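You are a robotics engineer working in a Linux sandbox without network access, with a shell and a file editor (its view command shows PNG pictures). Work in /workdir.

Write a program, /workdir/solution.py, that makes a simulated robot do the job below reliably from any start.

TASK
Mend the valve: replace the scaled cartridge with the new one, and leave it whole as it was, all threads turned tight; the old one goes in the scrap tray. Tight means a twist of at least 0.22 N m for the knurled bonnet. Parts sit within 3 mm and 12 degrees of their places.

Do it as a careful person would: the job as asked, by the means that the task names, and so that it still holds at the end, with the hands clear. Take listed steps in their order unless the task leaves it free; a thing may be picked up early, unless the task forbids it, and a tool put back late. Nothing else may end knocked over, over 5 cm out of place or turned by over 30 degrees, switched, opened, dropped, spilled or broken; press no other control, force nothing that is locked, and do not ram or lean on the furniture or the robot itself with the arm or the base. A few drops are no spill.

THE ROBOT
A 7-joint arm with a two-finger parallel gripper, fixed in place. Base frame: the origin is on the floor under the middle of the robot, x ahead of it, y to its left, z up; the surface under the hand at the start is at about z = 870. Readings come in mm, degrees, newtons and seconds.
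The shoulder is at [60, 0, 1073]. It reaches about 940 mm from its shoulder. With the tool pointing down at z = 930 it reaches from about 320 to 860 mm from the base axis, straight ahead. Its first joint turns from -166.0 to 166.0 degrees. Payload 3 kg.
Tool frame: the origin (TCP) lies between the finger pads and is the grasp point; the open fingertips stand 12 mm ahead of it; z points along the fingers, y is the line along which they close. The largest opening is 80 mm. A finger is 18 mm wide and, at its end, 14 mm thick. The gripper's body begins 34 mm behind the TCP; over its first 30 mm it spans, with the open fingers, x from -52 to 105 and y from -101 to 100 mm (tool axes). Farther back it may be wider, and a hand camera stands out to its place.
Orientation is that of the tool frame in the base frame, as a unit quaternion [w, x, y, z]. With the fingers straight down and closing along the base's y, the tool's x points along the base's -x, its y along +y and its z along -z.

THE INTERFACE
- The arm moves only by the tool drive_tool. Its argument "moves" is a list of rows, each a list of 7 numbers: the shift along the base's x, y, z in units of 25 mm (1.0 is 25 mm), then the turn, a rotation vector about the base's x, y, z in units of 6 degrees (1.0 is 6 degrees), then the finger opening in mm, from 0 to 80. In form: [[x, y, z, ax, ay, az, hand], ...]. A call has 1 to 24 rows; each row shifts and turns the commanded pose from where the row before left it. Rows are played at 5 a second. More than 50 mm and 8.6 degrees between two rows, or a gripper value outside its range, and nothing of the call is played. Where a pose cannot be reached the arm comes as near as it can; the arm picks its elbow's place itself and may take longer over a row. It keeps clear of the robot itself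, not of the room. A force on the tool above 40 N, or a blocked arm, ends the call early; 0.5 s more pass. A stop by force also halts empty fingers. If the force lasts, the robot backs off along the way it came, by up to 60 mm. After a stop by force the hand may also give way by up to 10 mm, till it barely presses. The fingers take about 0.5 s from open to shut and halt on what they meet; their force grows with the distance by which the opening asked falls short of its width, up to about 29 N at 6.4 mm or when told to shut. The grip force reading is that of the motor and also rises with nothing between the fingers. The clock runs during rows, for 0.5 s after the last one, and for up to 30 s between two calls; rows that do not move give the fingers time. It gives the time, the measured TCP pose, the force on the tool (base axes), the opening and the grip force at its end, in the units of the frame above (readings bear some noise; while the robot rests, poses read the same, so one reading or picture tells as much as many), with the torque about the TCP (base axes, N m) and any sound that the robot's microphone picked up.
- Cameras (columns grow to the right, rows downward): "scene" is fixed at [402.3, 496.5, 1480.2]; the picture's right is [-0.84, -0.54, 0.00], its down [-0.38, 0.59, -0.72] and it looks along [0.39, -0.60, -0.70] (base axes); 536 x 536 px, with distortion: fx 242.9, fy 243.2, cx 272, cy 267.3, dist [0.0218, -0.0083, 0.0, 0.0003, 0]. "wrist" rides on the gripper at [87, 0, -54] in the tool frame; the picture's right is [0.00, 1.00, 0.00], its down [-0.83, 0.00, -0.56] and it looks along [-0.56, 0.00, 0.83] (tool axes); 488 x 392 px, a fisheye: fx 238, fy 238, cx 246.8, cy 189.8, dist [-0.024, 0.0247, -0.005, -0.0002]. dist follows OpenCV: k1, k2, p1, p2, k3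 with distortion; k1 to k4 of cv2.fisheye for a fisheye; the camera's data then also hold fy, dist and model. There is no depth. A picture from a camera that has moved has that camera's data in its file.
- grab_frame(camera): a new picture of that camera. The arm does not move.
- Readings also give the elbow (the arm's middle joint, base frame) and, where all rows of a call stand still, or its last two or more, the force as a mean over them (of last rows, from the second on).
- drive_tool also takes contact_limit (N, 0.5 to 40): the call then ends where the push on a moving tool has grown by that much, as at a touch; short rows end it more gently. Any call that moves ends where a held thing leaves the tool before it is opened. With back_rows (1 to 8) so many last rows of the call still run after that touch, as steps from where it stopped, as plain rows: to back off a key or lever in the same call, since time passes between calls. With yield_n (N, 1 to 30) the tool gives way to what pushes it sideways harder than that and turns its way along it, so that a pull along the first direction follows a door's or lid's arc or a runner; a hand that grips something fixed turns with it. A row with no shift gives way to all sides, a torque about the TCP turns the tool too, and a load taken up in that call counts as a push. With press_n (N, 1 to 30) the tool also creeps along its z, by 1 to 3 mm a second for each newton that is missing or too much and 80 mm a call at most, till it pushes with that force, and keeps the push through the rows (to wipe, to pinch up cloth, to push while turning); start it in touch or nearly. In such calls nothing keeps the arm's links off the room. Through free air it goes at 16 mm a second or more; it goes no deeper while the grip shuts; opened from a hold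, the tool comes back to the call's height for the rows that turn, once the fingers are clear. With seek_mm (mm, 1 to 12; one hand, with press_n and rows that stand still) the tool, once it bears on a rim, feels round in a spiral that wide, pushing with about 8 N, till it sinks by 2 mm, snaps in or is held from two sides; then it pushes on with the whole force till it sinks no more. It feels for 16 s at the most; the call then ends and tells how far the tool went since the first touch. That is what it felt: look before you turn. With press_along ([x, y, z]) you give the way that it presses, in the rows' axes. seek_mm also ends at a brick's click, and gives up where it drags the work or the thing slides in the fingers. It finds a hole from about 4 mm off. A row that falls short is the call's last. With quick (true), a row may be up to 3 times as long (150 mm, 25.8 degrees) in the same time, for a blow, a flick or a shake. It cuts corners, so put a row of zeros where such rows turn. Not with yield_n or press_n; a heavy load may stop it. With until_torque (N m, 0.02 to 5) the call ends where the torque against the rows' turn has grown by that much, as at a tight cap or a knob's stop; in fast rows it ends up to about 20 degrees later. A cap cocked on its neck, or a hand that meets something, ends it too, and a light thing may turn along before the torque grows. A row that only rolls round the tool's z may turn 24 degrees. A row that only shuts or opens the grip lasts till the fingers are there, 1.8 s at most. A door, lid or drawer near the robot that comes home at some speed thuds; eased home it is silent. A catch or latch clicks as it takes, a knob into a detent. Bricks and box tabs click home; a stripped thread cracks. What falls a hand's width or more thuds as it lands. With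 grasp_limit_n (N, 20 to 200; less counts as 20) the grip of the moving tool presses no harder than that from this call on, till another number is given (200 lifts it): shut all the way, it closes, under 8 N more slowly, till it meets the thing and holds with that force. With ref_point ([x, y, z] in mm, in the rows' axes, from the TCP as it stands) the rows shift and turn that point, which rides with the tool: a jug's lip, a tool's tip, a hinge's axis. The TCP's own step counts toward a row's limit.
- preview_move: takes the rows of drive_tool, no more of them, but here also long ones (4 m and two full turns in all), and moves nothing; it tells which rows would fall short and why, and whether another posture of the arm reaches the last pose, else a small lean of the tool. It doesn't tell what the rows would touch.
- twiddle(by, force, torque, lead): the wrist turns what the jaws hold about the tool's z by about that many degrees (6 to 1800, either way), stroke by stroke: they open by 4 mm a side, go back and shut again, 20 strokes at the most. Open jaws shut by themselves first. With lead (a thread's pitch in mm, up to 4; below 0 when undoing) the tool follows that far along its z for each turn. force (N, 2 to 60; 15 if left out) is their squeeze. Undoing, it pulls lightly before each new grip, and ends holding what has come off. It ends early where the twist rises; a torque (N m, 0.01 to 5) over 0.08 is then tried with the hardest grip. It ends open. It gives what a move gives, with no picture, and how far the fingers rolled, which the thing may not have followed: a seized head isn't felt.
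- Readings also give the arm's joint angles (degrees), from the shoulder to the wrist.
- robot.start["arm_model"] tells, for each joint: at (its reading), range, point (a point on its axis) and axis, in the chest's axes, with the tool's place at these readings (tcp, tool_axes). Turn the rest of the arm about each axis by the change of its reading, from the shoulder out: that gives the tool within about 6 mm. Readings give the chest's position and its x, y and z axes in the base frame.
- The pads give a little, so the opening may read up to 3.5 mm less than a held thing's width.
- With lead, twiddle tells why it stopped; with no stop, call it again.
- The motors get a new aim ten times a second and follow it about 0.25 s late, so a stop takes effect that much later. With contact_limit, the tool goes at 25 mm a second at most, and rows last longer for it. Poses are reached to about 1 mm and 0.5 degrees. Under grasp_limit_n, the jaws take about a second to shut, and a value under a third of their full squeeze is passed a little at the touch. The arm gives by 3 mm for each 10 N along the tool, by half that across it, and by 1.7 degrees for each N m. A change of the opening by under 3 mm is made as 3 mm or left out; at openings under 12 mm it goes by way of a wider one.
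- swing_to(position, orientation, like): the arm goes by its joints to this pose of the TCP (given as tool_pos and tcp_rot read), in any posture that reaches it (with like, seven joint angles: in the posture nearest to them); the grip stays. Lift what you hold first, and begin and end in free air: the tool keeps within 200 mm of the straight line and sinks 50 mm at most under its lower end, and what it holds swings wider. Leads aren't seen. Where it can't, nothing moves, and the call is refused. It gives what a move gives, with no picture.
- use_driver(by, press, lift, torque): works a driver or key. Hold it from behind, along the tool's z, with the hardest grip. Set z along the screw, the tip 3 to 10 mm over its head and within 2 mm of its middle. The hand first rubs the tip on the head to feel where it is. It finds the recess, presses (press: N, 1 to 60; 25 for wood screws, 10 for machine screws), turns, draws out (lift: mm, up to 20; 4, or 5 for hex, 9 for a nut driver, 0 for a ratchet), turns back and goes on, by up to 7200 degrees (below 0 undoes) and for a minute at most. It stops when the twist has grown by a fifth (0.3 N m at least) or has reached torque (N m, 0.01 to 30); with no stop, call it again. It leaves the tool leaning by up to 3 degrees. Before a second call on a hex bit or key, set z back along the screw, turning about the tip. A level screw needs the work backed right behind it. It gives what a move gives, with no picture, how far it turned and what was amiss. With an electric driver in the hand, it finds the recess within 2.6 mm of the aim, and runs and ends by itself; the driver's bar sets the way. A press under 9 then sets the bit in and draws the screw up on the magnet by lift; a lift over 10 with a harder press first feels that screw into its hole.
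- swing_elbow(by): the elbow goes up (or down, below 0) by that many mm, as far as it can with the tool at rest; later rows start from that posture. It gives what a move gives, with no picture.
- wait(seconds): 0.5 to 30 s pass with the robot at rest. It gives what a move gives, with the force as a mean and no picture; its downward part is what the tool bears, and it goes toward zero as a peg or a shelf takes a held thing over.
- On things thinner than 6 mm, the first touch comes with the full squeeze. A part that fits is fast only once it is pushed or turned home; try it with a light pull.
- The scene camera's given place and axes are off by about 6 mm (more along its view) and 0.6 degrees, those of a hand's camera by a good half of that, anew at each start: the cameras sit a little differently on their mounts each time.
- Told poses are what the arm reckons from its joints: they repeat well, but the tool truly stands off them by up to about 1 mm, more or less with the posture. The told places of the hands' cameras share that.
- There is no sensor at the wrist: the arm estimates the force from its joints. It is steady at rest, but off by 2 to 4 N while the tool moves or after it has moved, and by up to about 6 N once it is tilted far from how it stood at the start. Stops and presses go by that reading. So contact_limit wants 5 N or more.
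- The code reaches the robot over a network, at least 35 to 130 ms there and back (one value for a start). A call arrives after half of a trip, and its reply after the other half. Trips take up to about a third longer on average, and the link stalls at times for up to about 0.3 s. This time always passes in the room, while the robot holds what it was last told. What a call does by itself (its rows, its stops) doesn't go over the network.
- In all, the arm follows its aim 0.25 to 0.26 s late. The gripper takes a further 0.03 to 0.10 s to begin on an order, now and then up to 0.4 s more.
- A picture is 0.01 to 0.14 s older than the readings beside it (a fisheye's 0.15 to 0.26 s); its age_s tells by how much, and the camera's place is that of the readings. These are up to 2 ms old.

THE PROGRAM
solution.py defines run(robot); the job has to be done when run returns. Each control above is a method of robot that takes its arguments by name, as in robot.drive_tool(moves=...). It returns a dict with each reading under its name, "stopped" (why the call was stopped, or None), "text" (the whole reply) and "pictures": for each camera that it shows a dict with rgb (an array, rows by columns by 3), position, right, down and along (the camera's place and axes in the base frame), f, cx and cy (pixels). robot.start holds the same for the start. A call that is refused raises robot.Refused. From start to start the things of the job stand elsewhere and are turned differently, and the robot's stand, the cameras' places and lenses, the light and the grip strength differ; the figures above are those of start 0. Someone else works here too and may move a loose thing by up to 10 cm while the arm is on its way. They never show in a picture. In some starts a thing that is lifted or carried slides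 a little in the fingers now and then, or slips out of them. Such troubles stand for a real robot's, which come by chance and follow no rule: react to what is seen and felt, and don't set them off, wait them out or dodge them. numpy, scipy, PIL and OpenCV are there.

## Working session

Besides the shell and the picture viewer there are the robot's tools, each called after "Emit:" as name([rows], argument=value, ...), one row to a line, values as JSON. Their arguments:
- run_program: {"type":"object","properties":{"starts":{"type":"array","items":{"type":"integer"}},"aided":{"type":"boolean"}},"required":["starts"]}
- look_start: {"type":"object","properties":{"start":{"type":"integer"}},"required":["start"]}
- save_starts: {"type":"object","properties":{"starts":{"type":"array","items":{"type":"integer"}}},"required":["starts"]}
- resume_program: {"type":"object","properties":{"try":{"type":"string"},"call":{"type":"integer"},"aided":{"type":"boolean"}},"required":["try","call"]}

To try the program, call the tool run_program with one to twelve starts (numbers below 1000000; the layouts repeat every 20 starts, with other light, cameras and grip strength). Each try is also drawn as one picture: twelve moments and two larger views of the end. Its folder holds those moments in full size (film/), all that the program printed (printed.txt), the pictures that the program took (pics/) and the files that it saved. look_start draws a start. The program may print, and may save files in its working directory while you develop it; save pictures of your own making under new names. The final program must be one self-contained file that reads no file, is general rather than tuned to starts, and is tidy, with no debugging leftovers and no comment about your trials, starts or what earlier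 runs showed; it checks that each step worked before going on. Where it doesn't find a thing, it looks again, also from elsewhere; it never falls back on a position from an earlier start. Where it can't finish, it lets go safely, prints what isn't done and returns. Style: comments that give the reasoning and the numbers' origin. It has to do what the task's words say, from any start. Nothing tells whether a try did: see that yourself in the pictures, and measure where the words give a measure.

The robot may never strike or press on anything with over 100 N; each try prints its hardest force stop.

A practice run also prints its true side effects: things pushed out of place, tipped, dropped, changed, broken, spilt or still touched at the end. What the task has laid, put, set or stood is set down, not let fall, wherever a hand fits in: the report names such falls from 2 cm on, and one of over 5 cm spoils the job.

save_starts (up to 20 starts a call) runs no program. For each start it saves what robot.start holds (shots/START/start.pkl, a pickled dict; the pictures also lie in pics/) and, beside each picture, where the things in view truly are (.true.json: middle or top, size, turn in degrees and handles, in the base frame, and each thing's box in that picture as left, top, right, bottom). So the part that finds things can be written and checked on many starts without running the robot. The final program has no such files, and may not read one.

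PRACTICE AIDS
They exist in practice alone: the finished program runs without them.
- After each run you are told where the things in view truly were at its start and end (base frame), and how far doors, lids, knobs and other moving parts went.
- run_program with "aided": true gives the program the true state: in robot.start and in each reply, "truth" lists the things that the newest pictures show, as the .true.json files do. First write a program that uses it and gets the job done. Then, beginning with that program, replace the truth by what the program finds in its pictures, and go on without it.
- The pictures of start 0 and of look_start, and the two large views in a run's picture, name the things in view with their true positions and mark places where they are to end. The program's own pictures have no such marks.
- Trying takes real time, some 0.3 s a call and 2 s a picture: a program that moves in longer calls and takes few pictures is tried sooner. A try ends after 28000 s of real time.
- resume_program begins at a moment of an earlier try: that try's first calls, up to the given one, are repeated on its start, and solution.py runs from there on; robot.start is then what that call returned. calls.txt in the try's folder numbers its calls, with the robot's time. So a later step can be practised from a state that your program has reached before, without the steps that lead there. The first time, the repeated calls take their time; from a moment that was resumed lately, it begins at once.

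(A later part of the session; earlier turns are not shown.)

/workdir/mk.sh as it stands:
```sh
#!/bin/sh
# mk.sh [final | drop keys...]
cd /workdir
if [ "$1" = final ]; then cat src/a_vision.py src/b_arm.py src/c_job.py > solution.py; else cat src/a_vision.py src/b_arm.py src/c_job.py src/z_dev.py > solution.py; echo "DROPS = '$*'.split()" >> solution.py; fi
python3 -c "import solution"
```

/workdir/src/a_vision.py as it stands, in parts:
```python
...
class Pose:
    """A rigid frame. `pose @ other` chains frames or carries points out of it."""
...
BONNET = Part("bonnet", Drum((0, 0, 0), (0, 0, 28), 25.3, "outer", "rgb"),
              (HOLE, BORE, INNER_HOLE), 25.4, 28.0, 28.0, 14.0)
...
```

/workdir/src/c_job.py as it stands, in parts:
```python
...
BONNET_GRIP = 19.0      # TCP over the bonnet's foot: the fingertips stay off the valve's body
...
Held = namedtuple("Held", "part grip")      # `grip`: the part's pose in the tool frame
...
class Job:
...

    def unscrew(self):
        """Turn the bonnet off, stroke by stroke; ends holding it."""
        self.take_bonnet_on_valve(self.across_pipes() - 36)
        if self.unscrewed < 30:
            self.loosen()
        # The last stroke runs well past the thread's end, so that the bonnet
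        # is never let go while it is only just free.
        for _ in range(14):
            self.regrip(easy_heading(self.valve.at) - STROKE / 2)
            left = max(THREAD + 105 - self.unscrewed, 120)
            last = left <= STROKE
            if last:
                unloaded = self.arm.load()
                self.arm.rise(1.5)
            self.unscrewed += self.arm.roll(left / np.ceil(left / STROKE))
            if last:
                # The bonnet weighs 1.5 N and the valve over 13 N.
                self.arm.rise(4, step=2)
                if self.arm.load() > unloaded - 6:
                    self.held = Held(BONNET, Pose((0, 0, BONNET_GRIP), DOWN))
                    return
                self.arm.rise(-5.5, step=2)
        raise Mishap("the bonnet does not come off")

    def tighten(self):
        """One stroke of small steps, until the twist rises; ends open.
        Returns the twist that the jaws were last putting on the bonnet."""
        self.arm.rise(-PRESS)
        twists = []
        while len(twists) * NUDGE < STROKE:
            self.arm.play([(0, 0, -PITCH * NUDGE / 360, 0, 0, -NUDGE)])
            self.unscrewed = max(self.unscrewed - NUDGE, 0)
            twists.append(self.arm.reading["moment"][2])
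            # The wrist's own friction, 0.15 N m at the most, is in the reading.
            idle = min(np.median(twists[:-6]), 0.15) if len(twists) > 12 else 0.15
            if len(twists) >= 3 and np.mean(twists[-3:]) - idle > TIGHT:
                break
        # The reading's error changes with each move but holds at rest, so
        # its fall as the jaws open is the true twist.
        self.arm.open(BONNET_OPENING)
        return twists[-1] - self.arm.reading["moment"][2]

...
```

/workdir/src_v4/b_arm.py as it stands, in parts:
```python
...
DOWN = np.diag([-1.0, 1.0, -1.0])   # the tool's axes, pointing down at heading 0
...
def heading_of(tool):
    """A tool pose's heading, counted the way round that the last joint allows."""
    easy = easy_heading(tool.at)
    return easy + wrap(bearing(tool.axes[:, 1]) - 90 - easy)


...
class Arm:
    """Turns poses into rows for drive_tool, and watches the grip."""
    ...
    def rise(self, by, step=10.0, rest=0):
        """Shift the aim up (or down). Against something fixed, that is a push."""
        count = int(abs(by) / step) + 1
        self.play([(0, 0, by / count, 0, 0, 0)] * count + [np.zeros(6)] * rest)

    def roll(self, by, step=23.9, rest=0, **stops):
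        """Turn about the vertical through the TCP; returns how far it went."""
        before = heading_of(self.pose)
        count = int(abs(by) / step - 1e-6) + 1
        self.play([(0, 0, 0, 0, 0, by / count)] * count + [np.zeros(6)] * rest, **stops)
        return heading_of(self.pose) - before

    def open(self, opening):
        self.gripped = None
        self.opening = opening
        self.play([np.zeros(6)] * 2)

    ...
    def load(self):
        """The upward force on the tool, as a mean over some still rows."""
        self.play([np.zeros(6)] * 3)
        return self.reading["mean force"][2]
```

Emit:
run_program(starts=[200,201,202,203,204,205,206,207,208,209])

```text
start 200: the program ran to its end; ended at 351 s after 263 calls; force stops 0; side effects: none; picture: runs/031_start200/film.png
truly, at the start (base frame, mm): new cartridge middle [543.0, 295.0, 900.0], turned -101.0 degrees; knurled bonnet middle [655.0, 175.0, 973.0], turned -90.0 degrees; scaled cartridge middle [654.0, 175.0, 972.0], turned -90.0 degrees; tray top [659.0, 311.0, 874.0], turned -108.0 degrees; stone sample middle [571.0, -112.0, 878.0], turned -90.0 degrees; stone sample middle [570.0, 19.0, 878.0], turned -96.0 degrees; flood light head middle [808.0, -145.0, 1023.0], turned to 0.0 degrees (shut 0.0, open 60.0); shower valve middle [655.0, 175.0, 920.0], turned -90.0 degrees; cup hinge middle [570.0, -89.0, 725.0], turned 13.0 degrees
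truly, at the end (base frame, mm): new cartridge middle [654.0, 174.0, 972.0], turned -91.0 degrees; knurled bonnet middle [656.0, 174.0, 973.0], turned -45.0 degrees; scaled cartridge middle [658.0, 310.0, 904.0], turned -120.0 degrees; tray top [659.0, 311.0, 874.0], turned -108.0 degrees; shower valve middle [656.0, 174.0, 920.0], turned -90.0 degrees; scrap tray middle [659.0, 311.0, 881.0], turned -108.0 degrees; canvas drop cloth middle [767.0, 395.0, 891.0], its own corners [[745.0, 403.0, 872.0], [823.0, 271.0, 871.0], [761.0, 344.0, 928.0], [662.0, 531.0, 872.0]], 17% lying open; stone sample middle [570.0, 19.0, 878.0], turned -96.0 degrees; island cabinet drawer middle [681.0, 400.0, 740.0], slid to 0.0 (shut 0.0, open 400.0); shower valve leaflet middle [973.0, 401.0, 1003.0], turned -92.0 degrees; flood light head middle [808.0, -145.0, 1023.0], turned to 0.0 degrees (shut 0.0, open 60.0)
truly, parts that move: flood light head turns from 0 (shut) to 60 (open) degrees: 0 at the start, 0 to 0 on the way, 0 at the end; island cabinet drawer slides from 0 (shut) to 400 (open) mm: 0 at the start, 0 to 0 on the way, 0 at the end; drawer cabinet drawer slides from 0 (shut) to 400 (open) mm: 0 at the start, 0 to 0 on the way, 0 at the end
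The bonnet is tight, at 0.47 N m.
The valve is mended.

start 201: the program ran to its end; ended at 349 s after 263 calls; force stops 0; side effects: none; picture: runs/031_start201/film.png
truly, at the start (base frame, mm): new cartridge middle [628.0, 366.0, 900.0], turned -61.0 degrees; knurled bonnet middle [605.0, 175.0, 973.0], turned -90.0 degrees; scaled cartridge middle [604.0, 175.0, 972.0], turned -90.0 degrees; tray top [504.0, 424.0, 874.0], turned -82.0 degrees; shower valve middle [605.0, 175.0, 920.0], turned -90.0 degrees; scrap tray middle [504.0, 424.0, 881.0], turned -82.0 degrees; stone sample middle [520.0, 19.0, 878.0], turned -96.0 degrees; canvas drop cloth middle [717.0, 395.0, 891.0], its own corners [[695.0, 403.0, 872.0], [773.0, 271.0, 871.0], [711.0, 344.0, 928.0], [612.0, 531.0, 872.0]], 17% lying open
truly, at the end (base frame, mm): new cartridge middle [604.0, 176.0, 972.0], turned -91.0 degrees; knurled bonnet middle [606.0, 176.0, 973.0], turned -43.0 degrees; scaled cartridge middle [504.0, 423.0, 904.0], turned -90.0 degrees; tray top [504.0, 424.0, 874.0], turned -82.0 degrees; shower valve middle [606.0, 176.0, 920.0], turned -90.0 degrees; canvas drop cloth middle [717.0, 395.0, 891.0], its own corners [[695.0, 403.0, 872.0], [773.0, 271.0, 871.0], [713.0, 347.0, 930.0], [612.0, 531.0, 872.0]], 17% lying open; stone sample middle [520.0, 19.0, 878.0], turned -96.0 degrees; scrap tray middle [504.0, 424.0, 881.0], turned -82.0 degrees; island cabinet drawer middle [631.0, 400.0, 740.0], slid to 0.0 (shut 0.0, open 400.0); shower valve leaflet middle [924.0, 417.0, 1003.0], turned -88.0 degrees; stone sample middle [521.0, -112.0, 878.0], turned -90.0 degrees; flood light head middle [758.0, -145.0, 1023.0], turned to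 0.0 degrees (shut 0.0, open 60.0)
truly, parts that move: flood light head turns from 0 (shut) to 60 (open) degrees: 0 at the start, 0 to 0 on the way, 0 at the end; island cabinet drawer slides from 0 (shut) to 400 (open) mm: 0 at the start, 0 to 0 on the way, 0 at the end; drawer cabinet drawer slides from 0 (shut) to 400 (open) mm: 0 at the start, 0 to 0 on the way, 0 at the end; flood light switch turns from 0 (shut) to 50 (open) degrees: -0 at the start, -0 to -0 on the way, -0 at the end
The bonnet is tight, at 0.52 N m.
The valve is mended.

start 202: the program ran to its end; ended at 439 s after 338 calls; force stops 0; side effects: none; picture: runs/031_start202/film.png
truly, at the start (base frame, mm): new cartridge middle [530.0, 326.0, 900.0], turned 5.0 degrees; knurled bonnet middle [605.0, 225.0, 973.0], turned -90.0 degrees; scaled cartridge middle [604.0, 225.0, 972.0], turned -90.0 degrees; tray top [508.0, 466.0, 874.0], turned -84.0 degrees; stone sample middle [520.0, 69.0, 878.0], turned -96.0 degrees; shower valve middle [605.0, 225.0, 920.0], turned -90.0 degrees; stone sample middle [521.0, -62.0, 878.0], turned -90.0 degrees; scrap tray middle [508.0, 466.0, 881.0], turned -84.0 degrees
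truly, at the end (base frame, mm): new cartridge middle [603.0, 226.0, 972.0], turned -92.0 degrees; knurled bonnet middle [605.0, 226.0, 973.0], turned 82.0 degrees; scaled cartridge middle [507.0, 466.0, 904.0], turned -90.0 degrees; tray top [508.0, 466.0, 874.0], turned -84.0 degrees; shower valve middle [605.0, 226.0, 920.0], turned -91.0 degrees; canvas drop cloth middle [717.0, 445.0, 891.0], its own corners [[695.0, 453.0, 872.0], [773.0, 321.0, 871.0], [711.0, 394.0, 928.0], [612.0, 581.0, 872.0]], 17% lying open; stone sample middle [520.0, 69.0, 878.0], turned -96.0 degrees; scrap tray middle [508.0, 466.0, 881.0], turned -84.0 degrees; shower valve leaflet middle [938.0, 405.0, 1003.0], turned -93.0 degrees; island cabinet drawer middle [631.0, 450.0, 740.0], slid to 0.0 (shut 0.0, open 400.0); stone sample middle [521.0, -62.0, 878.0], turned -90.0 degrees; flood light head middle [758.0, -95.0, 1023.0], turned to 0.0 degrees (shut 0.0, open 60.0)
truly, parts that move: flood light head turns from 0 (shut) to 60 (open) degrees: 0 at the start, 0 to 0 on the way, 0 at the end; island cabinet drawer slides from 0 (shut) to 400 (open) mm: 0 at the start, 0 to 0 on the way, 0 at the end; drawer cabinet drawer slides from 0 (shut) to 400 (open) mm: 0 at the start, 0 to 0 on the way, 0 at the end; flood light switch turns from 0 (shut) to 50 (open) degrees: -0 at the start, -0 to -0 on the way, -0 at the end
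Trouble: the new cartridge does not go on to the valve.
The bonnet is tight, at 0.76 N m.
The valve is mended.

start 203: the program ran to its end; ended at 331 s after 259 calls; force stops 0; side effects: none; picture: runs/031_start203/film.png
truly, at the start (base frame, mm): new cartridge middle [475.0, 367.0, 900.0], turned 118.0 degrees; knurled bonnet middle [605.0, 225.0, 973.0], turned -90.0 degrees; scaled cartridge middle [604.0, 225.0, 972.0], turned -90.0 degrees; tray top [502.0, 505.0, 874.0], turned -84.0 degrees; stone sample middle [520.0, 69.0, 878.0], turned -96.0 degrees; stone sample middle [521.0, -62.0, 878.0], turned -90.0 degrees; shower valve middle [605.0, 225.0, 920.0], turned -90.0 degrees; flood light head middle [758.0, -95.0, 1023.0], turned to 0.0 degrees (shut 0.0, open 60.0)
truly, at the end (base frame, mm): new cartridge middle [603.0, 225.0, 972.0], turned -93.0 degrees; knurled bonnet middle [604.0, 225.0, 973.0], turned -47.0 degrees; scaled cartridge middle [499.0, 505.0, 904.0], turned -90.0 degrees; tray top [502.0, 505.0, 874.0], turned -84.0 degrees; shower valve middle [604.0, 225.0, 920.0], turned -90.0 degrees; canvas drop cloth middle [717.0, 445.0, 891.0], its own corners [[695.0, 453.0, 872.0], [773.0, 321.0, 871.0], [711.0, 394.0, 928.0], [612.0, 581.0, 872.0]], 17% lying open; stone sample middle [520.0, 69.0, 878.0], turned -96.0 degrees; scrap tray middle [502.0, 505.0, 881.0], turned -84.0 degrees; shower valve leaflet middle [927.0, 409.0, 1003.0], turned -88.0 degrees; island cabinet drawer middle [631.0, 450.0, 740.0], slid to 0.0 (shut 0.0, open 400.0); stone sample middle [521.0, -62.0, 878.0], turned -90.0 degrees; flood light head middle [758.0, -95.0, 1023.0], turned to 0.0 degrees (shut 0.0, open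 60.0)
truly, parts that move: flood light head turns from 0 (shut) to 60 (open) degrees: 0 at the start, 0 to 0 on the way, 0 at the end; island cabinet drawer slides from 0 (shut) to 400 (open) mm: 0 at the start, 0 to 0 on the way, 0 at the end; drawer cabinet drawer slides from 0 (shut) to 400 (open) mm: 0 at the start, 0 to 0 on the way, 0 at the end; flood light switch turns from 0 (shut) to 50 (open) degrees: -0 at the start, -0 to -0 on the way, -0 at the end
The bonnet is tight, at 0.48 N m.
The valve is mended.

start 204: the program ran to its end; ended at 441 s after 326 calls; force stops 0; side effects: none; picture: runs/031_start204/film.png
truly, at the start (base frame, mm): new cartridge middle [609.0, 330.0, 900.0], turned -98.0 degrees; knurled bonnet middle [655.0, 225.0, 973.0], turned -90.0 degrees; scaled cartridge middle [654.0, 225.0, 972.0], turned -90.0 degrees; tray top [545.0, 439.0, 874.0], turned -91.0 degrees; stone sample middle [571.0, -62.0, 878.0], turned -90.0 degrees; stone sample middle [570.0, 70.0, 878.0], turned -96.0 degrees; flood light head middle [808.0, -94.0, 1023.0], turned to 0.0 degrees (shut 0.0, open 60.0); shower valve middle [655.0, 225.0, 920.0], turned -90.0 degrees
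truly, at the end (base frame, mm): new cartridge middle [654.0, 225.0, 972.0], turned -90.0 degrees; knurled bonnet middle [655.0, 225.0, 973.0], turned -64.0 degrees; scaled cartridge middle [545.0, 438.0, 904.0], turned -90.0 degrees; tray top [545.0, 439.0, 874.0], turned -91.0 degrees; shower valve middle [655.0, 225.0, 920.0], turned -90.0 degrees; canvas drop cloth middle [767.0, 445.0, 891.0], its own corners [[744.0, 453.0, 872.0], [822.0, 321.0, 871.0], [761.0, 395.0, 928.0], [662.0, 581.0, 872.0]], 17% lying open; scrap tray middle [545.0, 439.0, 881.0], turned -91.0 degrees; stone sample middle [570.0, 70.0, 878.0], turned -96.0 degrees; island cabinet drawer middle [681.0, 450.0, 740.0], slid to 0.0 (shut 0.0, open 400.0); stone sample middle [571.0, -62.0, 878.0], turned -90.0 degrees; shower valve leaflet middle [994.0, 432.0, 1003.0], turned -92.0 degrees; flood light head middle [808.0, -94.0, 1023.0], turned to 0.0 degrees (shut 0.0, open 60.0)
truly, parts that move: flood light head turns from 0 (shut) to 60 (open) degrees: 0 at the start, 0 to 0 on the way, 0 at the end; island cabinet drawer slides from 0 (shut) to 400 (open) mm: 0 at the start, 0 to 0 on the way, 0 at the end; drawer cabinet drawer slides from 0 (shut) to 400 (open) mm: 0 at the start, 0 to 0 on the way, 0 at the end
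Trouble: the part slipped out of the fingers.
Trouble: the bonnet has moved.
The bonnet is tight, at 0.40 N m.
The valve is mended.

start 205: the program ran to its end; ended at 401 s after 296 calls; force stops 0; side effects: none; picture: runs/031_start205/film.png
truly, at the start (base frame, mm): new cartridge middle [531.0, 319.0, 900.0], turned -159.0 degrees; knurled bonnet middle [605.0, 225.0, 973.0], turned -90.0 degrees; scaled cartridge middle [604.0, 225.0, 972.0], turned -90.0 degrees; tray top [520.0, 462.0, 874.0], turned -112.0 degrees
truly, at the end (base frame, mm): new cartridge middle [606.0, 224.0, 972.0], turned 19.0 degrees; knurled bonnet middle [605.0, 226.0, 973.0], turned -169.0 degrees; scaled cartridge middle [519.0, 462.0, 904.0], turned 45.0 degrees; tray top [520.0, 462.0, 874.0], turned -112.0 degrees; shower valve middle [605.0, 226.0, 920.0], turned 20.0 degrees; canvas drop cloth middle [717.0, 445.0, 891.0], its own corners [[694.0, 453.0, 872.0], [772.0, 321.0, 871.0], [711.0, 395.0, 928.0], [612.0, 581.0, 872.0]], 17% lying open; stone sample middle [521.0, 61.0, 878.0], turned -101.0 degrees; scrap tray middle [520.0, 462.0, 881.0], turned -112.0 degrees; flood light head middle [758.0, -94.0, 1023.0], turned to 0.0 degrees (shut 0.0, open 60.0); shower valve leaflet middle [934.0, 434.0, 1003.0], turned -83.0 degrees; stone sample middle [521.0, -62.0, 878.0], turned -90.0 degrees; island cabinet drawer middle [631.0, 450.0, 740.0], slid to 0.0 (shut 0.0, open 400.0); flood light middle [808.0, -136.0, 955.0], turned -130.0 degrees
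truly, parts that move: flood light head turns from 0 (shut) to 60 (open) degrees: 0 at the start, 0 to 0 on the way, 0 at the end; island cabinet drawer slides from 0 (shut) to 400 (open) mm: 0 at the start, 0 to 0 on the way, 0 at the end; drawer cabinet drawer slides from 0 (shut) to 400 (open) mm: 0 at the start, 0 to 0 on the way, 0 at the end
Trouble: the part slipped out of the fingers.
The bonnet is tight, at 0.38 N m.
The valve is mended.

start 206: the program ran to its end; ended at 335 s after 262 calls; force stops 0; side effects: none; picture: runs/031_start206/film.png
truly, at the start (base frame, mm): new cartridge middle [686.0, 312.0, 900.0], turned 139.0 degrees; knurled bonnet middle [705.0, 225.0, 973.0], turned -90.0 degrees; scaled cartridge middle [704.0, 225.0, 972.0], turned -90.0 degrees; tray top [621.0, 494.0, 874.0], turned -106.0 degrees; stone sample middle [621.0, -62.0, 878.0], turned -90.0 degrees; flood light head middle [858.0, -94.0, 1023.0], turned to 0.0 degrees (shut 0.0, open 60.0); stone sample middle [620.0, 70.0, 878.0], turned -96.0 degrees; hammer middle [820.0, -350.0, 886.0], turned -175.0 degrees; flood light switch middle [897.0, -218.0, 915.0], turned to -0.0 degrees (shut 0.0, open 50.0); flood light middle [908.0, -136.0, 955.0], turned -130.0 degrees
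truly, at the end (base frame, mm): new cartridge middle [703.0, 226.0, 972.0], turned -90.0 degrees; knurled bonnet middle [705.0, 226.0, 973.0], turned -36.0 degrees; scaled cartridge middle [619.0, 494.0, 904.0], turned -90.0 degrees; tray top [621.0, 494.0, 874.0], turned -106.0 degrees; shower valve middle [705.0, 226.0, 920.0], turned -91.0 degrees; canvas drop cloth middle [817.0, 445.0, 891.0], its own corners [[794.0, 453.0, 872.0], [872.0, 321.0, 871.0], [811.0, 395.0, 928.0], [712.0, 581.0, 872.0]], 17% lying open; stone sample middle [620.0, 70.0, 878.0], turned -96.0 degrees; scrap tray middle [621.0, 494.0, 881.0], turned -106.0 degrees; shower valve leaflet middle [1003.0, 421.0, 1003.0], turned -89.0 degrees; island cabinet drawer middle [731.0, 450.0, 740.0], slid to 0.0 (shut 0.0, open 400.0); stone sample middle [621.0, -62.0, 878.0], turned -90.0 degrees; flood light head middle [858.0, -94.0, 1023.0], turned to 0.0 degrees (shut 0.0, open 60.0)
truly, parts that move: flood light head turns from 0 (shut) to 60 (open) degrees: 0 at the start, 0 to 0 on the way, 0 at the end; flood light switch turns from 0 (shut) to 50 (open) degrees: -0 at the start, -0 to -0 on the way, -0 at the end; island cabinet drawer slides from 0 (shut) to 400 (open) mm: 0 at the start, 0 to 0 on the way, 0 at the end; drawer cabinet drawer slides from 0 (shut) to 400 (open) mm: 0 at the start, 0 to 0 on the way, 0 at the end
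The bonnet is tight, at 0.64 N m.
The valve is mended.

start 207: the program ran to its end; ended at 351 s after 261 calls; force stops 0; side effects: none; picture: runs/031_start207/film.png
truly, at the start (base frame, mm): new cartridge middle [501.0, 280.0, 900.0], turned -85.0 degrees; knurled bonnet middle [605.0, 175.0, 973.0], turned -90.0 degrees; scaled cartridge middle [604.0, 175.0, 972.0], turned -90.0 degrees; tray top [496.0, 404.0, 874.0], turned -92.0 degrees; scrap tray middle [496.0, 404.0, 881.0], turned -92.0 degrees; shower valve middle [605.0, 175.0, 920.0], turned -90.0 degrees; stone sample middle [520.0, 19.0, 878.0], turned -96.0 degrees; canvas drop cloth middle [717.0, 395.0, 891.0], its own corners [[695.0, 403.0, 872.0], [773.0, 271.0, 871.0], [711.0, 344.0, 928.0], [612.0, 531.0, 872.0]], 17% lying open
truly, at the end (base frame, mm): new cartridge middle [604.0, 175.0, 972.0], turned -90.0 degrees; knurled bonnet middle [606.0, 175.0, 973.0], turned -45.0 degrees; scaled cartridge middle [496.0, 403.0, 904.0], turned -90.0 degrees; tray top [497.0, 404.0, 874.0], turned -92.0 degrees; shower valve middle [606.0, 175.0, 920.0], turned -90.0 degrees; canvas drop cloth middle [717.0, 395.0, 891.0], its own corners [[695.0, 403.0, 872.0], [773.0, 271.0, 871.0], [711.0, 344.0, 928.0], [612.0, 531.0, 872.0]], 17% lying open; stone sample middle [520.0, 19.0, 878.0], turned -96.0 degrees; scrap tray middle [497.0, 404.0, 881.0], turned -92.0 degrees; shower valve leaflet middle [902.0, 396.0, 1003.0], turned -91.0 degrees; island cabinet drawer middle [631.0, 400.0, 740.0], slid to 0.0 (shut 0.0, open 400.0); stone sample middle [521.0, -112.0, 878.0], turned -90.0 degrees; flood light head middle [758.0, -145.0, 1023.0], turned to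 0.0 degrees (shut 0.0, open 60.0)
truly, parts that move: flood light head turns from 0 (shut) to 60 (open) degrees: 0 at the start, 0 to 0 on the way, 0 at the end; island cabinet drawer slides from 0 (shut) to 400 (open) mm: 0 at the start, 0 to 0 on the way, 0 at the end; drawer cabinet drawer slides from 0 (shut) to 400 (open) mm: 0 at the start, 0 to 0 on the way, 0 at the end; flood light switch turns from 0 (shut) to 50 (open) degrees: -0 at the start, -0 to -0 on the way, -0 at the end
The bonnet is tight, at 0.74 N m.
The valve is mended.

start 208: the program ran to its end; ended at 331 s after 259 calls; force stops 0; side effects: none; picture: runs/031_start208/film.png
truly, at the start (base frame, mm): new cartridge middle [466.0, 183.0, 900.0], turned -112.0 degrees; knurled bonnet middle [605.0, 75.0, 973.0], turned -90.0 degrees; scaled cartridge middle [604.0, 75.0, 972.0], turned -90.0 degrees; tray top [516.0, 293.0, 874.0], turned -99.0 degrees; scrap tray middle [516.0, 293.0, 881.0], turned -99.0 degrees; shower valve middle [605.0, 75.0, 920.0], turned -90.0 degrees
truly, at the end (base frame, mm): new cartridge middle [603.0, 75.0, 972.0], turned -90.0 degrees; knurled bonnet middle [605.0, 75.0, 973.0], turned -36.0 degrees; scaled cartridge middle [514.0, 293.0, 904.0], turned -105.0 degrees; tray top [516.0, 293.0, 874.0], turned -99.0 degrees; shower valve middle [605.0, 75.0, 920.0], turned -90.0 degrees; scrap tray middle [516.0, 293.0, 881.0], turned -99.0 degrees; canvas drop cloth middle [717.0, 295.0, 891.0], its own corners [[695.0, 303.0, 872.0], [773.0, 171.0, 871.0], [711.0, 244.0, 928.0], [612.0, 431.0, 872.0]], 17% lying open; stone sample middle [520.0, -81.0, 878.0], turned -96.0 degrees; island cabinet drawer middle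 [631.0, 300.0, 740.0], slid to 0.0 (shut 0.0, open 400.0); shower valve leaflet middle [953.0, 251.0, 1003.0], turned -91.0 degrees; stone sample middle [521.0, -212.0, 878.0], turned -90.0 degrees; flood light head middle [758.0, -245.0, 1023.0], turned to 0.0 degrees (shut 0.0, open 60.0)
truly, parts that move: flood light head turns from 0 (shut) to 60 (open) degrees: 0 at the start, 0 to 0 on the way, 0 at the end; island cabinet drawer slides from 0 (shut) to 400 (open) mm: 0 at the start, 0 to 0 on the way, 0 at the end; drawer cabinet drawer slides from 0 (shut) to 400 (open) mm: 0 at the start, 0 to 0 on the way, 0 at the end; flood light switch turns from 0 (shut) to 50 (open) degrees: -0 at the start, -0 to -0 on the way, -0 at the end
The bonnet is tight, at 0.59 N m.
The valve is mended.

start 209: the program ran to its end; ended at 373 s after 277 calls; force stops 0; side effects: none; picture: runs/031_start209/film.png
truly, at the start (base frame, mm): new cartridge middle [461.0, 286.0, 900.0], turned 35.0 degrees; knurled bonnet middle [555.0, 175.0, 973.0], turned -90.0 degrees; scaled cartridge middle [554.0, 175.0, 972.0], turned -90.0 degrees; tray top [471.0, 421.0, 874.0], turned -82.0 degrees; stone sample middle [470.0, 19.0, 878.0], turned -96.0 degrees; shower valve middle [555.0, 175.0, 920.0], turned -90.0 degrees; stone sample middle [471.0, -112.0, 878.0], turned -90.0 degrees; flood light head middle [708.0, -145.0, 1023.0], turned to 0.0 degrees (shut 0.0, open 60.0); scrap tray middle [471.0, 421.0, 881.0], turned -82.0 degrees
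truly, at the end (base frame, mm): new cartridge middle [553.0, 174.0, 972.0], turned -90.0 degrees; knurled bonnet middle [555.0, 175.0, 973.0], turned -43.0 degrees; scaled cartridge middle [470.0, 421.0, 904.0], turned -90.0 degrees; tray top [471.0, 421.0, 874.0], turned -82.0 degrees; shower valve middle [555.0, 175.0, 920.0], turned -90.0 degrees; canvas drop cloth middle [667.0, 395.0, 891.0], its own corners [[645.0, 403.0, 872.0], [723.0, 271.0, 871.0], [661.0, 344.0, 928.0], [562.0, 531.0, 872.0]], 17% lying open; stone sample middle [470.0, 19.0, 878.0], turned -96.0 degrees; scrap tray middle [471.0, 421.0, 881.0], turned -82.0 degrees; shower valve leaflet middle [881.0, 360.0, 1003.0], turned -84.0 degrees; island cabinet drawer middle [581.0, 400.0, 740.0], slid to 0.0 (shut 0.0, open 400.0); stone sample middle [471.0, -112.0, 878.0], turned -90.0 degrees
truly, parts that move: flood light head turns from 0 (shut) to 60 (open) degrees: 0 at the start, 0 to 0 on the way, 0 at the end; island cabinet drawer slides from 0 (shut) to 400 (open) mm: 0 at the start, 0 to 0 on the way, 0 at the end; drawer cabinet drawer slides from 0 (shut) to 400 (open) mm: 0 at the start, 0 to 0 on the way, 0 at the end
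The bonnet is tight, at 0.60 N m.
The valve is mended.
```

View /workdir/runs/031_start205/film.png

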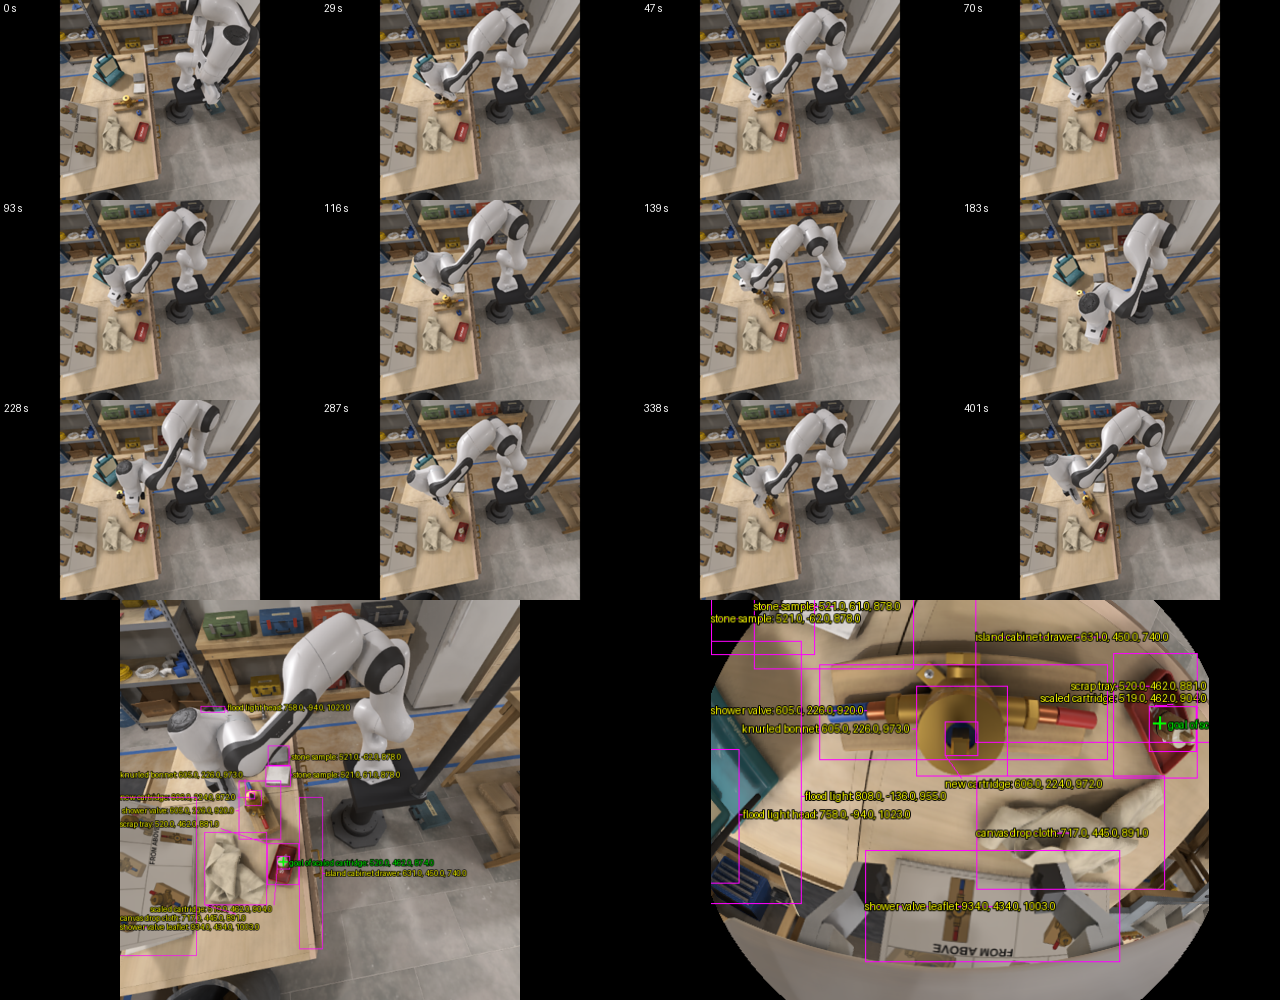

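```bash
cd /workdir && ls runs/031_start205 runs/031_start205/pics | head -30; sed -n 1,110p runs/031_start205/calls.txt | cut -c1-200
```

```text
runs/031_start205:
calls.txt
film
film.png
pics
printed.txt
solution.py

runs/031_start205/pics:
000_scene.json
000_scene.png
000_wrist.json
000_wrist.png
002_wrist.json
002_wrist.png
004_wrist.json
004_wrist.png
007_wrist.json
007_wrist.png
009_wrist.json
009_wrist.png
012_wrist.json
012_wrist.png
015_wrist.json
015_wrist.png
017_wrist.json
017_wrist.png
020_wrist.json
020_wrist.png
033_wrist.json
1 3.1 s drive_tool
2 3.2 s grab_frame
3 4.5 s drive_tool
4 4.6 s grab_frame
5 7.2 s drive_tool
6 7.3 s grab_frame
7 9.1 s drive_tool
8 9.1 s grab_frame
9 10.9 s drive_tool
10 11.9 s drive_tool
11 12.0 s grab_frame
12 15.0 s drive_tool
13 15.1 s grab_frame
14 18.1 s drive_tool
15 18.1 s grab_frame
16 23.4 s drive_tool
17 23.4 s grab_frame
18 24.8 s drive_tool
19 26.6 s drive_tool
20 27.9 s drive_tool
21 28.7 s drive_tool
22 30.7 s drive_tool
23 31.9 s drive_tool
24 32.7 s drive_tool
25 35.7 s drive_tool
26 36.5 s drive_tool
27 37.8 s drive_tool
28 37.9 s grab_frame
29 39.7 s drive_tool
30 41.4 s drive_tool
31 42.2 s drive_tool
32 43.4 s drive_tool
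33 45.6 s drive_tool
34 47.2 s drive_tool
35 49.5 s drive_tool
36 50.2 s drive_tool
37 51.4 s drive_tool
38 53.6 s drive_tool
39 54.8 s drive_tool
40 57.1 s drive_tool
41 57.9 s drive_tool
42 59.0 s drive_tool
43 61.2 s drive_tool
44 62.8 s drive_tool
45 65.0 s drive_tool
46 65.8 s drive_tool
47 67.0 s drive_tool
48 69.2 s drive_tool
49 70.4 s drive_tool
50 72.6 s drive_tool
51 73.3 s drive_tool
52 74.5 s drive_tool
53 76.7 s drive_tool
54 77.9 s drive_tool
55 80.1 s drive_tool
56 80.8 s drive_tool
57 82.0 s drive_tool
58 84.2 s drive_tool
59 85.4 s drive_tool
60 87.6 s drive_tool
61 88.4 s drive_tool
62 89.6 s drive_tool
63 91.7 s drive_tool
64 92.9 s drive_tool
65 95.1 s drive_tool
66 95.9 s drive_tool
67 97.1 s drive_tool
68 98.3 s drive_tool
69 99.0 s drive_tool
70 101.2 s drive_tool
71 102.4 s drive_tool
72 103.6 s drive_tool
73 105.4 s preview_move
74 106.6 s drive_tool
75 107.8 s drive_tool
76 109.0 s drive_tool
77 110.2 s drive_tool
78 112.6 s drive_tool
79 112.6 s grab_frame
80 114.2 s drive_tool
81 116.0 s drive_tool
82 117.4 s drive_tool
83 118.2 s drive_tool
84 120.1 s drive_tool
85 121.8 s drive_tool
86 123.0 s drive_tool
87 124.6 s drive_tool
88 125.3 s drive_tool
89 126.5 s drive_tool
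90 127.7 s drive_tool
91 128.5 s drive_tool
92 130.3 s drive_tool
93 131.5 s drive_tool
94 132.7 s drive_tool
95 134.0 s preview_move
96 135.2 s drive_tool
97 139.3 s drive_tool
98 140.3 s drive_tool
99 142.7 s drive_tool
100 144.0 s drive_tool
101 145.2 s drive_tool
102 148.2 s drive_tool
103 149.3 s drive_tool
104 151.3 s drive_tool
105 151.4 s grab_frame
106 153.2 s drive_tool
107 153.3 s grab_frame
108 154.7 s drive_tool
109 157.9 s drive_tool
110 158.0 s grab_frame
```

```bash
cd /workdir && ls runs/031_start205/pics/*.png | xargs -n1 basename | tr '\n' ' '; ls runs/031_start205/film | tr '\n' ' '; python3 - <<'E'
import cv2,glob,numpy as np
fs=sorted(glob.glob('/workdir/runs/031_start205/pics/*_wrist.png'))[8:14]
ims=[]
for f in fs:
    im=cv2.imread(f); im=cv2.resize(im[60:340,100:400],None,fx=1.6,fy=1.6,interpolation=cv2.INTER_CUBIC); cv2.putText(im,f[-13:],(4,16),0,.6,(0,255,255),1); ims.append(im)
cv2.imwrite('/workdir/a.png',np.vstack([np.hstack(ims[:3]),np.hstack(ims[3:])]))
E
```

```text
000_scene.png 000_wrist.png 002_wrist.png 004_wrist.png 007_wrist.png 009_wrist.png 012_wrist.png 015_wrist.png 017_wrist.png 020_wrist.png 033_wrist.png 097_wrist.png 128_wrist.png 130_wrist.png 134_wrist.png 136_wrist.png 138_wrist.png 141_wrist.png 144_wrist.png 146_wrist.png 148_wrist.png 152_wrist.png 154_wrist.png 166_wrist.png 177_wrist.png 179_wrist.png 181_wrist.png 183_wrist.png 185_wrist.png 191_wrist.png 197_wrist.png 201_wrist.png 212_wrist.png 214_wrist.png 216_wrist.png 221_wrist.png 228_wrist.png 231_wrist.png 336_wrist.png 00_0s.png 01_29s.png 02_47s.png 03_70s.png 04_93s.png 05_116s.png 06_139s.png 07_183s.png 08_228s.png 09_287s.png 10_338s.png 11_401s.png 
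```

View /workdir/a.png

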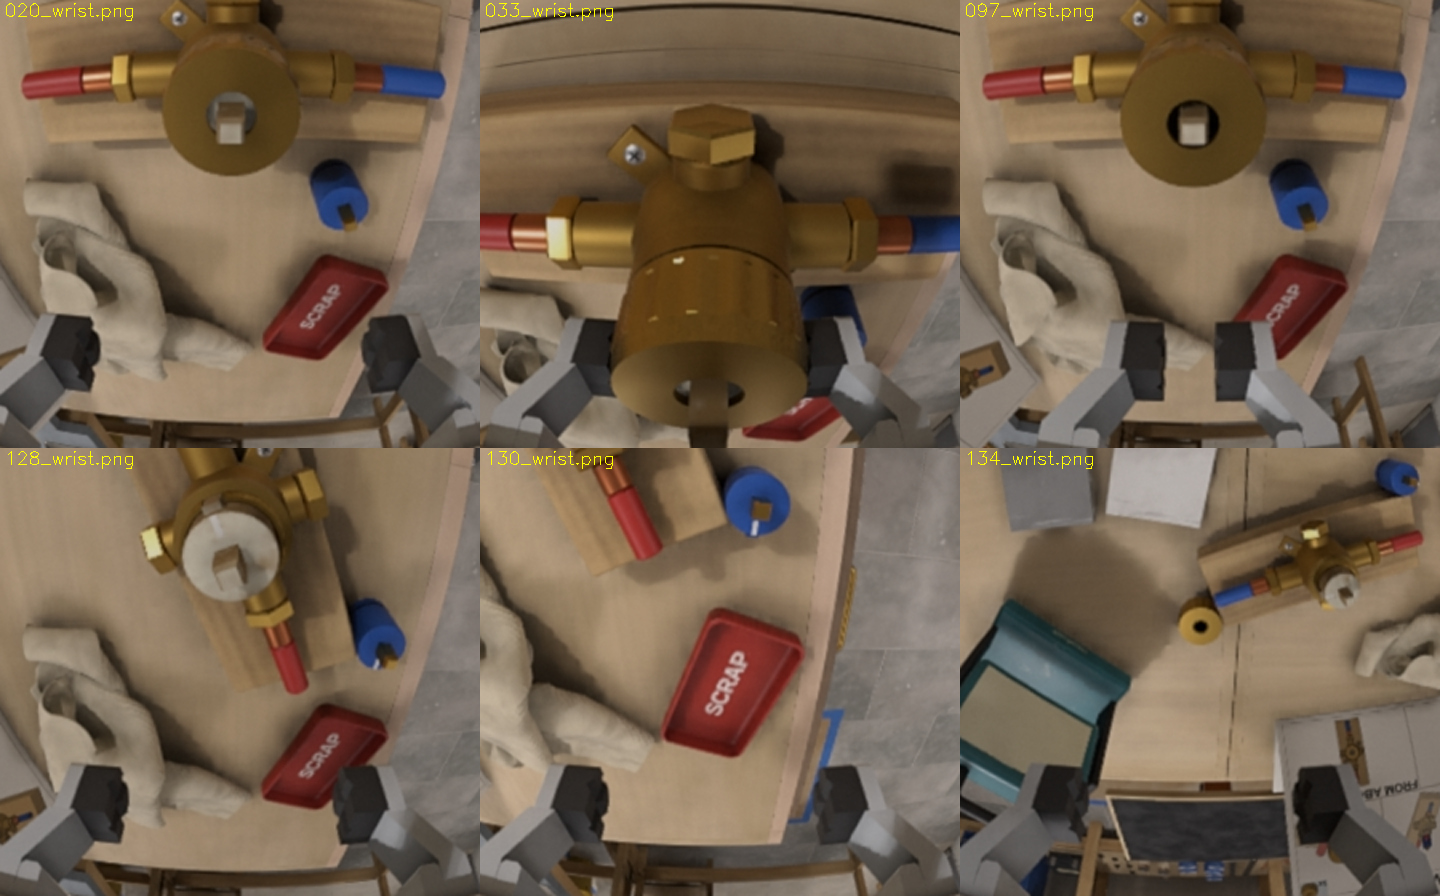

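```bash
cd /workdir && cp solution.py final_v1.py && cat src/a_vision.py src/b_arm.py > solution.py && cat >> solution.py <<'E'

def run(robot):
    arm=Arm(robot); arm.opening=0.0
    def say(tag):
        r=arm.reading
        print(tag, r['tool_pos'][2], f"h{heading_of(arm.pose):.1f} Fz {r['ft_force'][2]} M {r['moment']} w {r['grip_width']}", (r['stopped'] or '')[:60], r.get('sounds',''))
    def truth():
        T=robot.grab_frame(camera='wrist')['truth']
        print([(t['name'][:6],t['centre'],t['yaw'],t['tilt']) for t in T if t['name'] in('knurled bonnet','shower valve')])
    say('start'); truth(); print('load',arm.load())
    for i in range(6):
        arm.roll(4,rest=1); say('roll')
    truth()
    for i in range(4):
        arm.rise(2,rest=1); say('rise')
    truth()
E
```

```text
(no output)
```

Emit:
resume_program(try="031_start205", call=89, aided=true)

```text
start 205: the program ran to its end; ended at 138 s after 14 calls; force stops 0; side effects: wj bonnet is still touched; picture: runs/032_start205/film.png
truly, at the start (base frame, mm): new cartridge middle [531.0, 319.0, 900.0], turned -159.0 degrees; knurled bonnet middle [605.0, 225.0, 973.0], turned -90.0 degrees; scaled cartridge middle [604.0, 225.0, 972.0], turned -90.0 degrees; tray top [520.0, 462.0, 874.0], turned -112.0 degrees
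truly, at the end (base frame, mm): new cartridge middle [531.0, 319.0, 900.0], turned -159.0 degrees; knurled bonnet middle [605.0, 226.0, 989.0], turned 36.0 degrees; scaled cartridge middle [603.0, 225.0, 972.0], turned -71.0 degrees; tray top [520.0, 462.0, 874.0], turned -112.0 degrees; shower valve middle [604.0, 226.0, 920.0], turned -71.0 degrees; stone sample middle [520.0, 70.0, 878.0], turned -96.0 degrees; canvas drop cloth middle [717.0, 445.0, 891.0], its own corners [[694.0, 453.0, 872.0], [772.0, 321.0, 871.0], [711.0, 395.0, 928.0], [612.0, 581.0, 872.0]], 17% lying open; scrap tray middle [520.0, 462.0, 881.0], turned -112.0 degrees; stone sample middle [521.0, -62.0, 878.0], turned -90.0 degrees; island cabinet drawer middle [631.0, 450.0, 740.0], slid to 0.0 (shut 0.0, open 400.0); flood light head middle [758.0, -94.0, 1023.0], turned to 0.0 degrees (shut 0.0, open 60.0); shower valve leaflet middle [934.0, 434.0, 1003.0], turned -83.0 degrees; flood light middle [808.0, -136.0, 955.0], turned -130.0 degrees
truly, parts that move: flood light head turns from 0 (shut) to 60 (open) degrees: 0 at the start, 0 to 0 on the way, 0 at the end; island cabinet drawer slides from 0 (shut) to 400 (open) mm: 0 at the start, 0 to 0 on the way, 0 at the end; drawer cabinet drawer slides from 0 (shut) to 400 (open) mm: 0 at the start, 0 to 0 on the way, 0 at the end
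start 986.7 h-41.8 Fz 0.3 M [-0.08, -0.04, 0.01] w 49.6  
[('knurle', [604.0, 226.0, 981.0], 15.0, 0), ('shower', [604.0, 226.0, 920.0], -90.0, 0)]
load 0.27
roll 986.7 h-39.3 Fz -0.3 M [0.02, 0.09, -0.65] w 49.6  
roll 986.7 h-35.2 Fz -0.2 M [-0.01, 0.07, -0.5] w 49.6  
roll 986.7 h-31.1 Fz 0.5 M [-0.1, 0.08, -0.5] w 49.6  
roll 986.7 h-27.0 Fz 0.1 M [-0.18, 0.12, -0.48] w 50.0  
roll 986.7 h-22.7 Fz -0.6 M [-0.1, 0.09, -0.46] w 50.0  
roll 986.7 h-19.3 Fz -0.2 M [-0.11, 0.14, -0.5] w 50.0  
[('knurle', [604.0, 226.0, 981.0], 35.0, 0), ('shower', [604.0, 226.0, 920.0], -72.0, 0)]
rise 986.7 h-18.8 Fz -5.5 M [-0.1, 0.12, -0.35] w 50.0  
rise 989.7 h-17.9 Fz -0.5 M [-0.13, 0.06, 0.0] w 50.0  
rise 992.7 h-17.9 Fz -0.8 M [-0.04, 0.12, 0.0] w 50.0  
rise 994.5 h-17.9 Fz -0.5 M [-0.05, 0.07, -0.05] w 50.0  
[('knurle', [604.0, 226.0, 989.0], 36.0, 0), ('shower', [604.0, 226.0, 920.0], -71.0, 0)]
```

```bash
cd /workdir && ls runs/031_start202/pics/*.png | xargs -n1 basename | cut -c1-3 | tr '\n' ' '; grep -n grab runs/031_start202/calls.txt | cut -d: -f2 | awk '{printf "%s(%s) ",$1,$2}'; python3 - <<'E'
import cv2,glob,numpy as np
fs=sorted(glob.glob('/workdir/runs/031_start202/pics/*_wrist.png'))[17:32]
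ims=[]
for f in fs:
    im=cv2.imread(f); im=cv2.resize(im[110:340,150:340],None,fx=1.5,fy=1.5,interpolation=cv2.INTER_CUBIC); cv2.putText(im,f[-13:],(4,16),0,.6,(0,255,255),1); ims.append(im)
cv2.imwrite('/workdir/a.png',np.vstack([np.hstack(ims[i:i+5]) for i in (0,5,10)]))
E
```

```text
000 000 003 005 008 010 013 016 018 021 034 103 106 108 111 123 134 136 138 141 143 148 155 158 165 172 179 185 192 199 206 212 224 226 228 234 240 243 255 257 259 264 271 274 381 3(2.5) 5(3.9) 7(6.2) 9(8.0) 12(10.8) 14(13.8) 16(16.8) 18(21.7) 29(36.0) 84(119.1) 86(120.8) 88(124.1) 90(127.3) 101(140.4) 110(153.8) 112(155.4) 114(158.1) 116(159.8) 118(160.9) 123(164.5) 129(170.5) 132(175.2) 138(184.1) 144(193.1) 150(202.3) 156(211.7) 162(220.5) 168(229.7) 174(239.1) 180(248.5) 191(264.4) 193(266.1) 195(267.3) 200(271.1) 206(276.9) 209(281.1) 219(298.1) 221(299.4) 223(301.3) 228(309.2) 234(315.2) 237(321.2) 338(438.8) 
```

View /workdir/a.png

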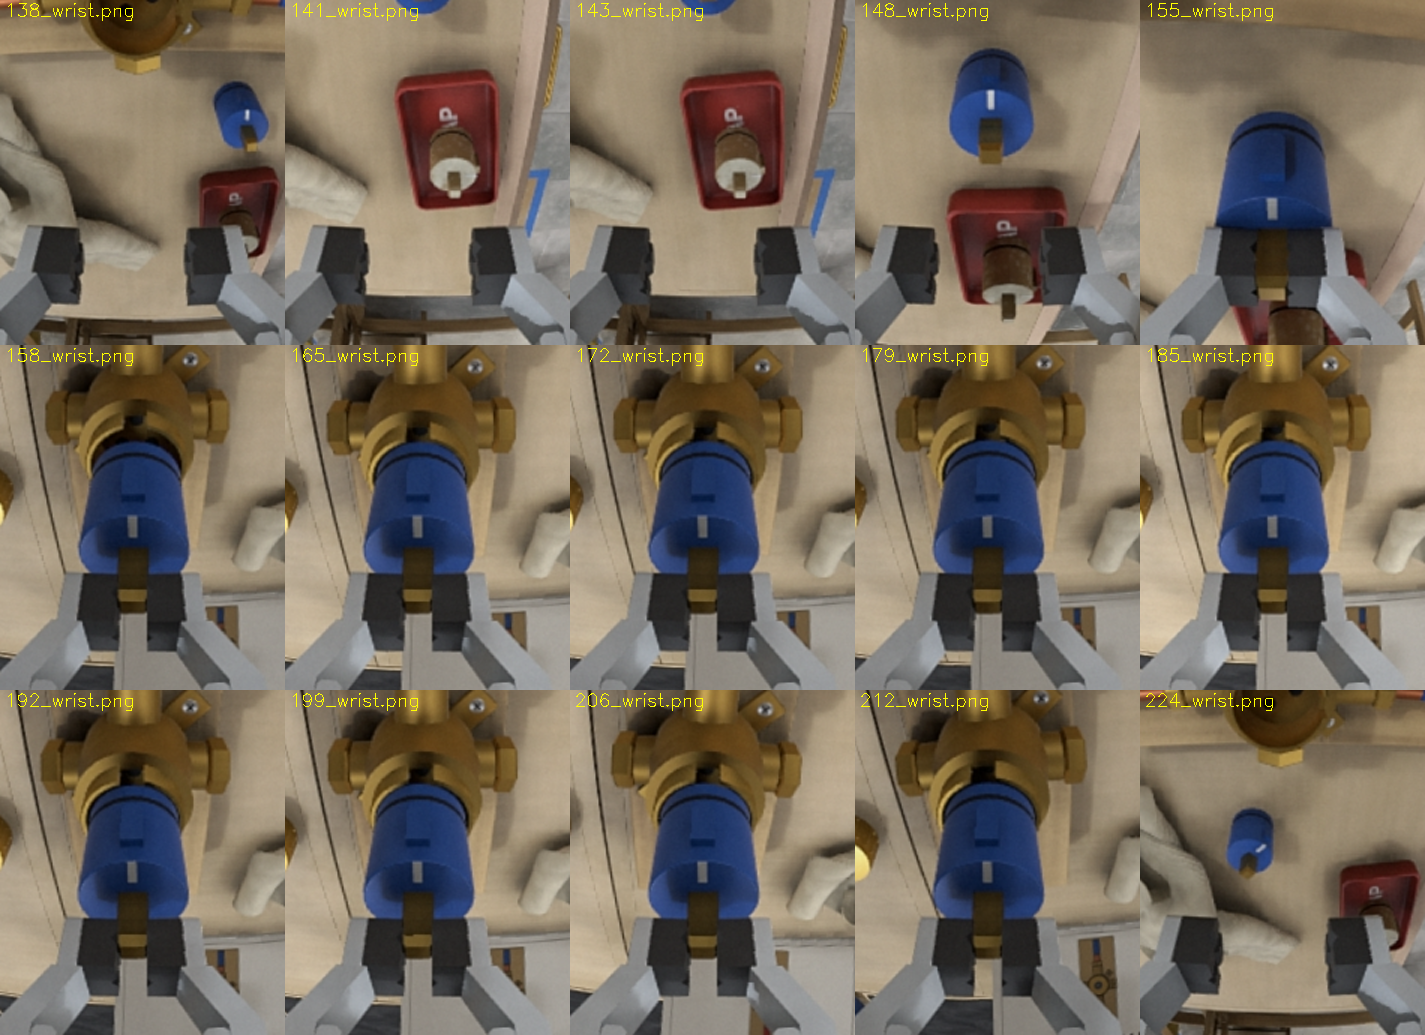

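```bash
cd /workdir && python3 - <<'E'
p='src/c_job.py'; s=open(p).read()
def rep(a,b):
    global s
    assert s.count(a)==1,a
    s=s.replace(a,b)
old=s[s.index('    def unscrew(self):'):s.index('    def tighten(self):')]
new='''    def comes_off(self):
        """Try the gripped bonnet with a pull. It weighs 1.5 N and the valve over 13 N."""
        self.arm.rise(5.5, step=2)
        if self.arm.load() > self.unloaded - 6:
            self.held = Held(BONNET, Pose((0, 0, BONNET_GRIP), DOWN))
            return True
        self.arm.rise(-5.5, step=2)
        return False

'''
E
./mk.sh
```

```text
(no output)
```

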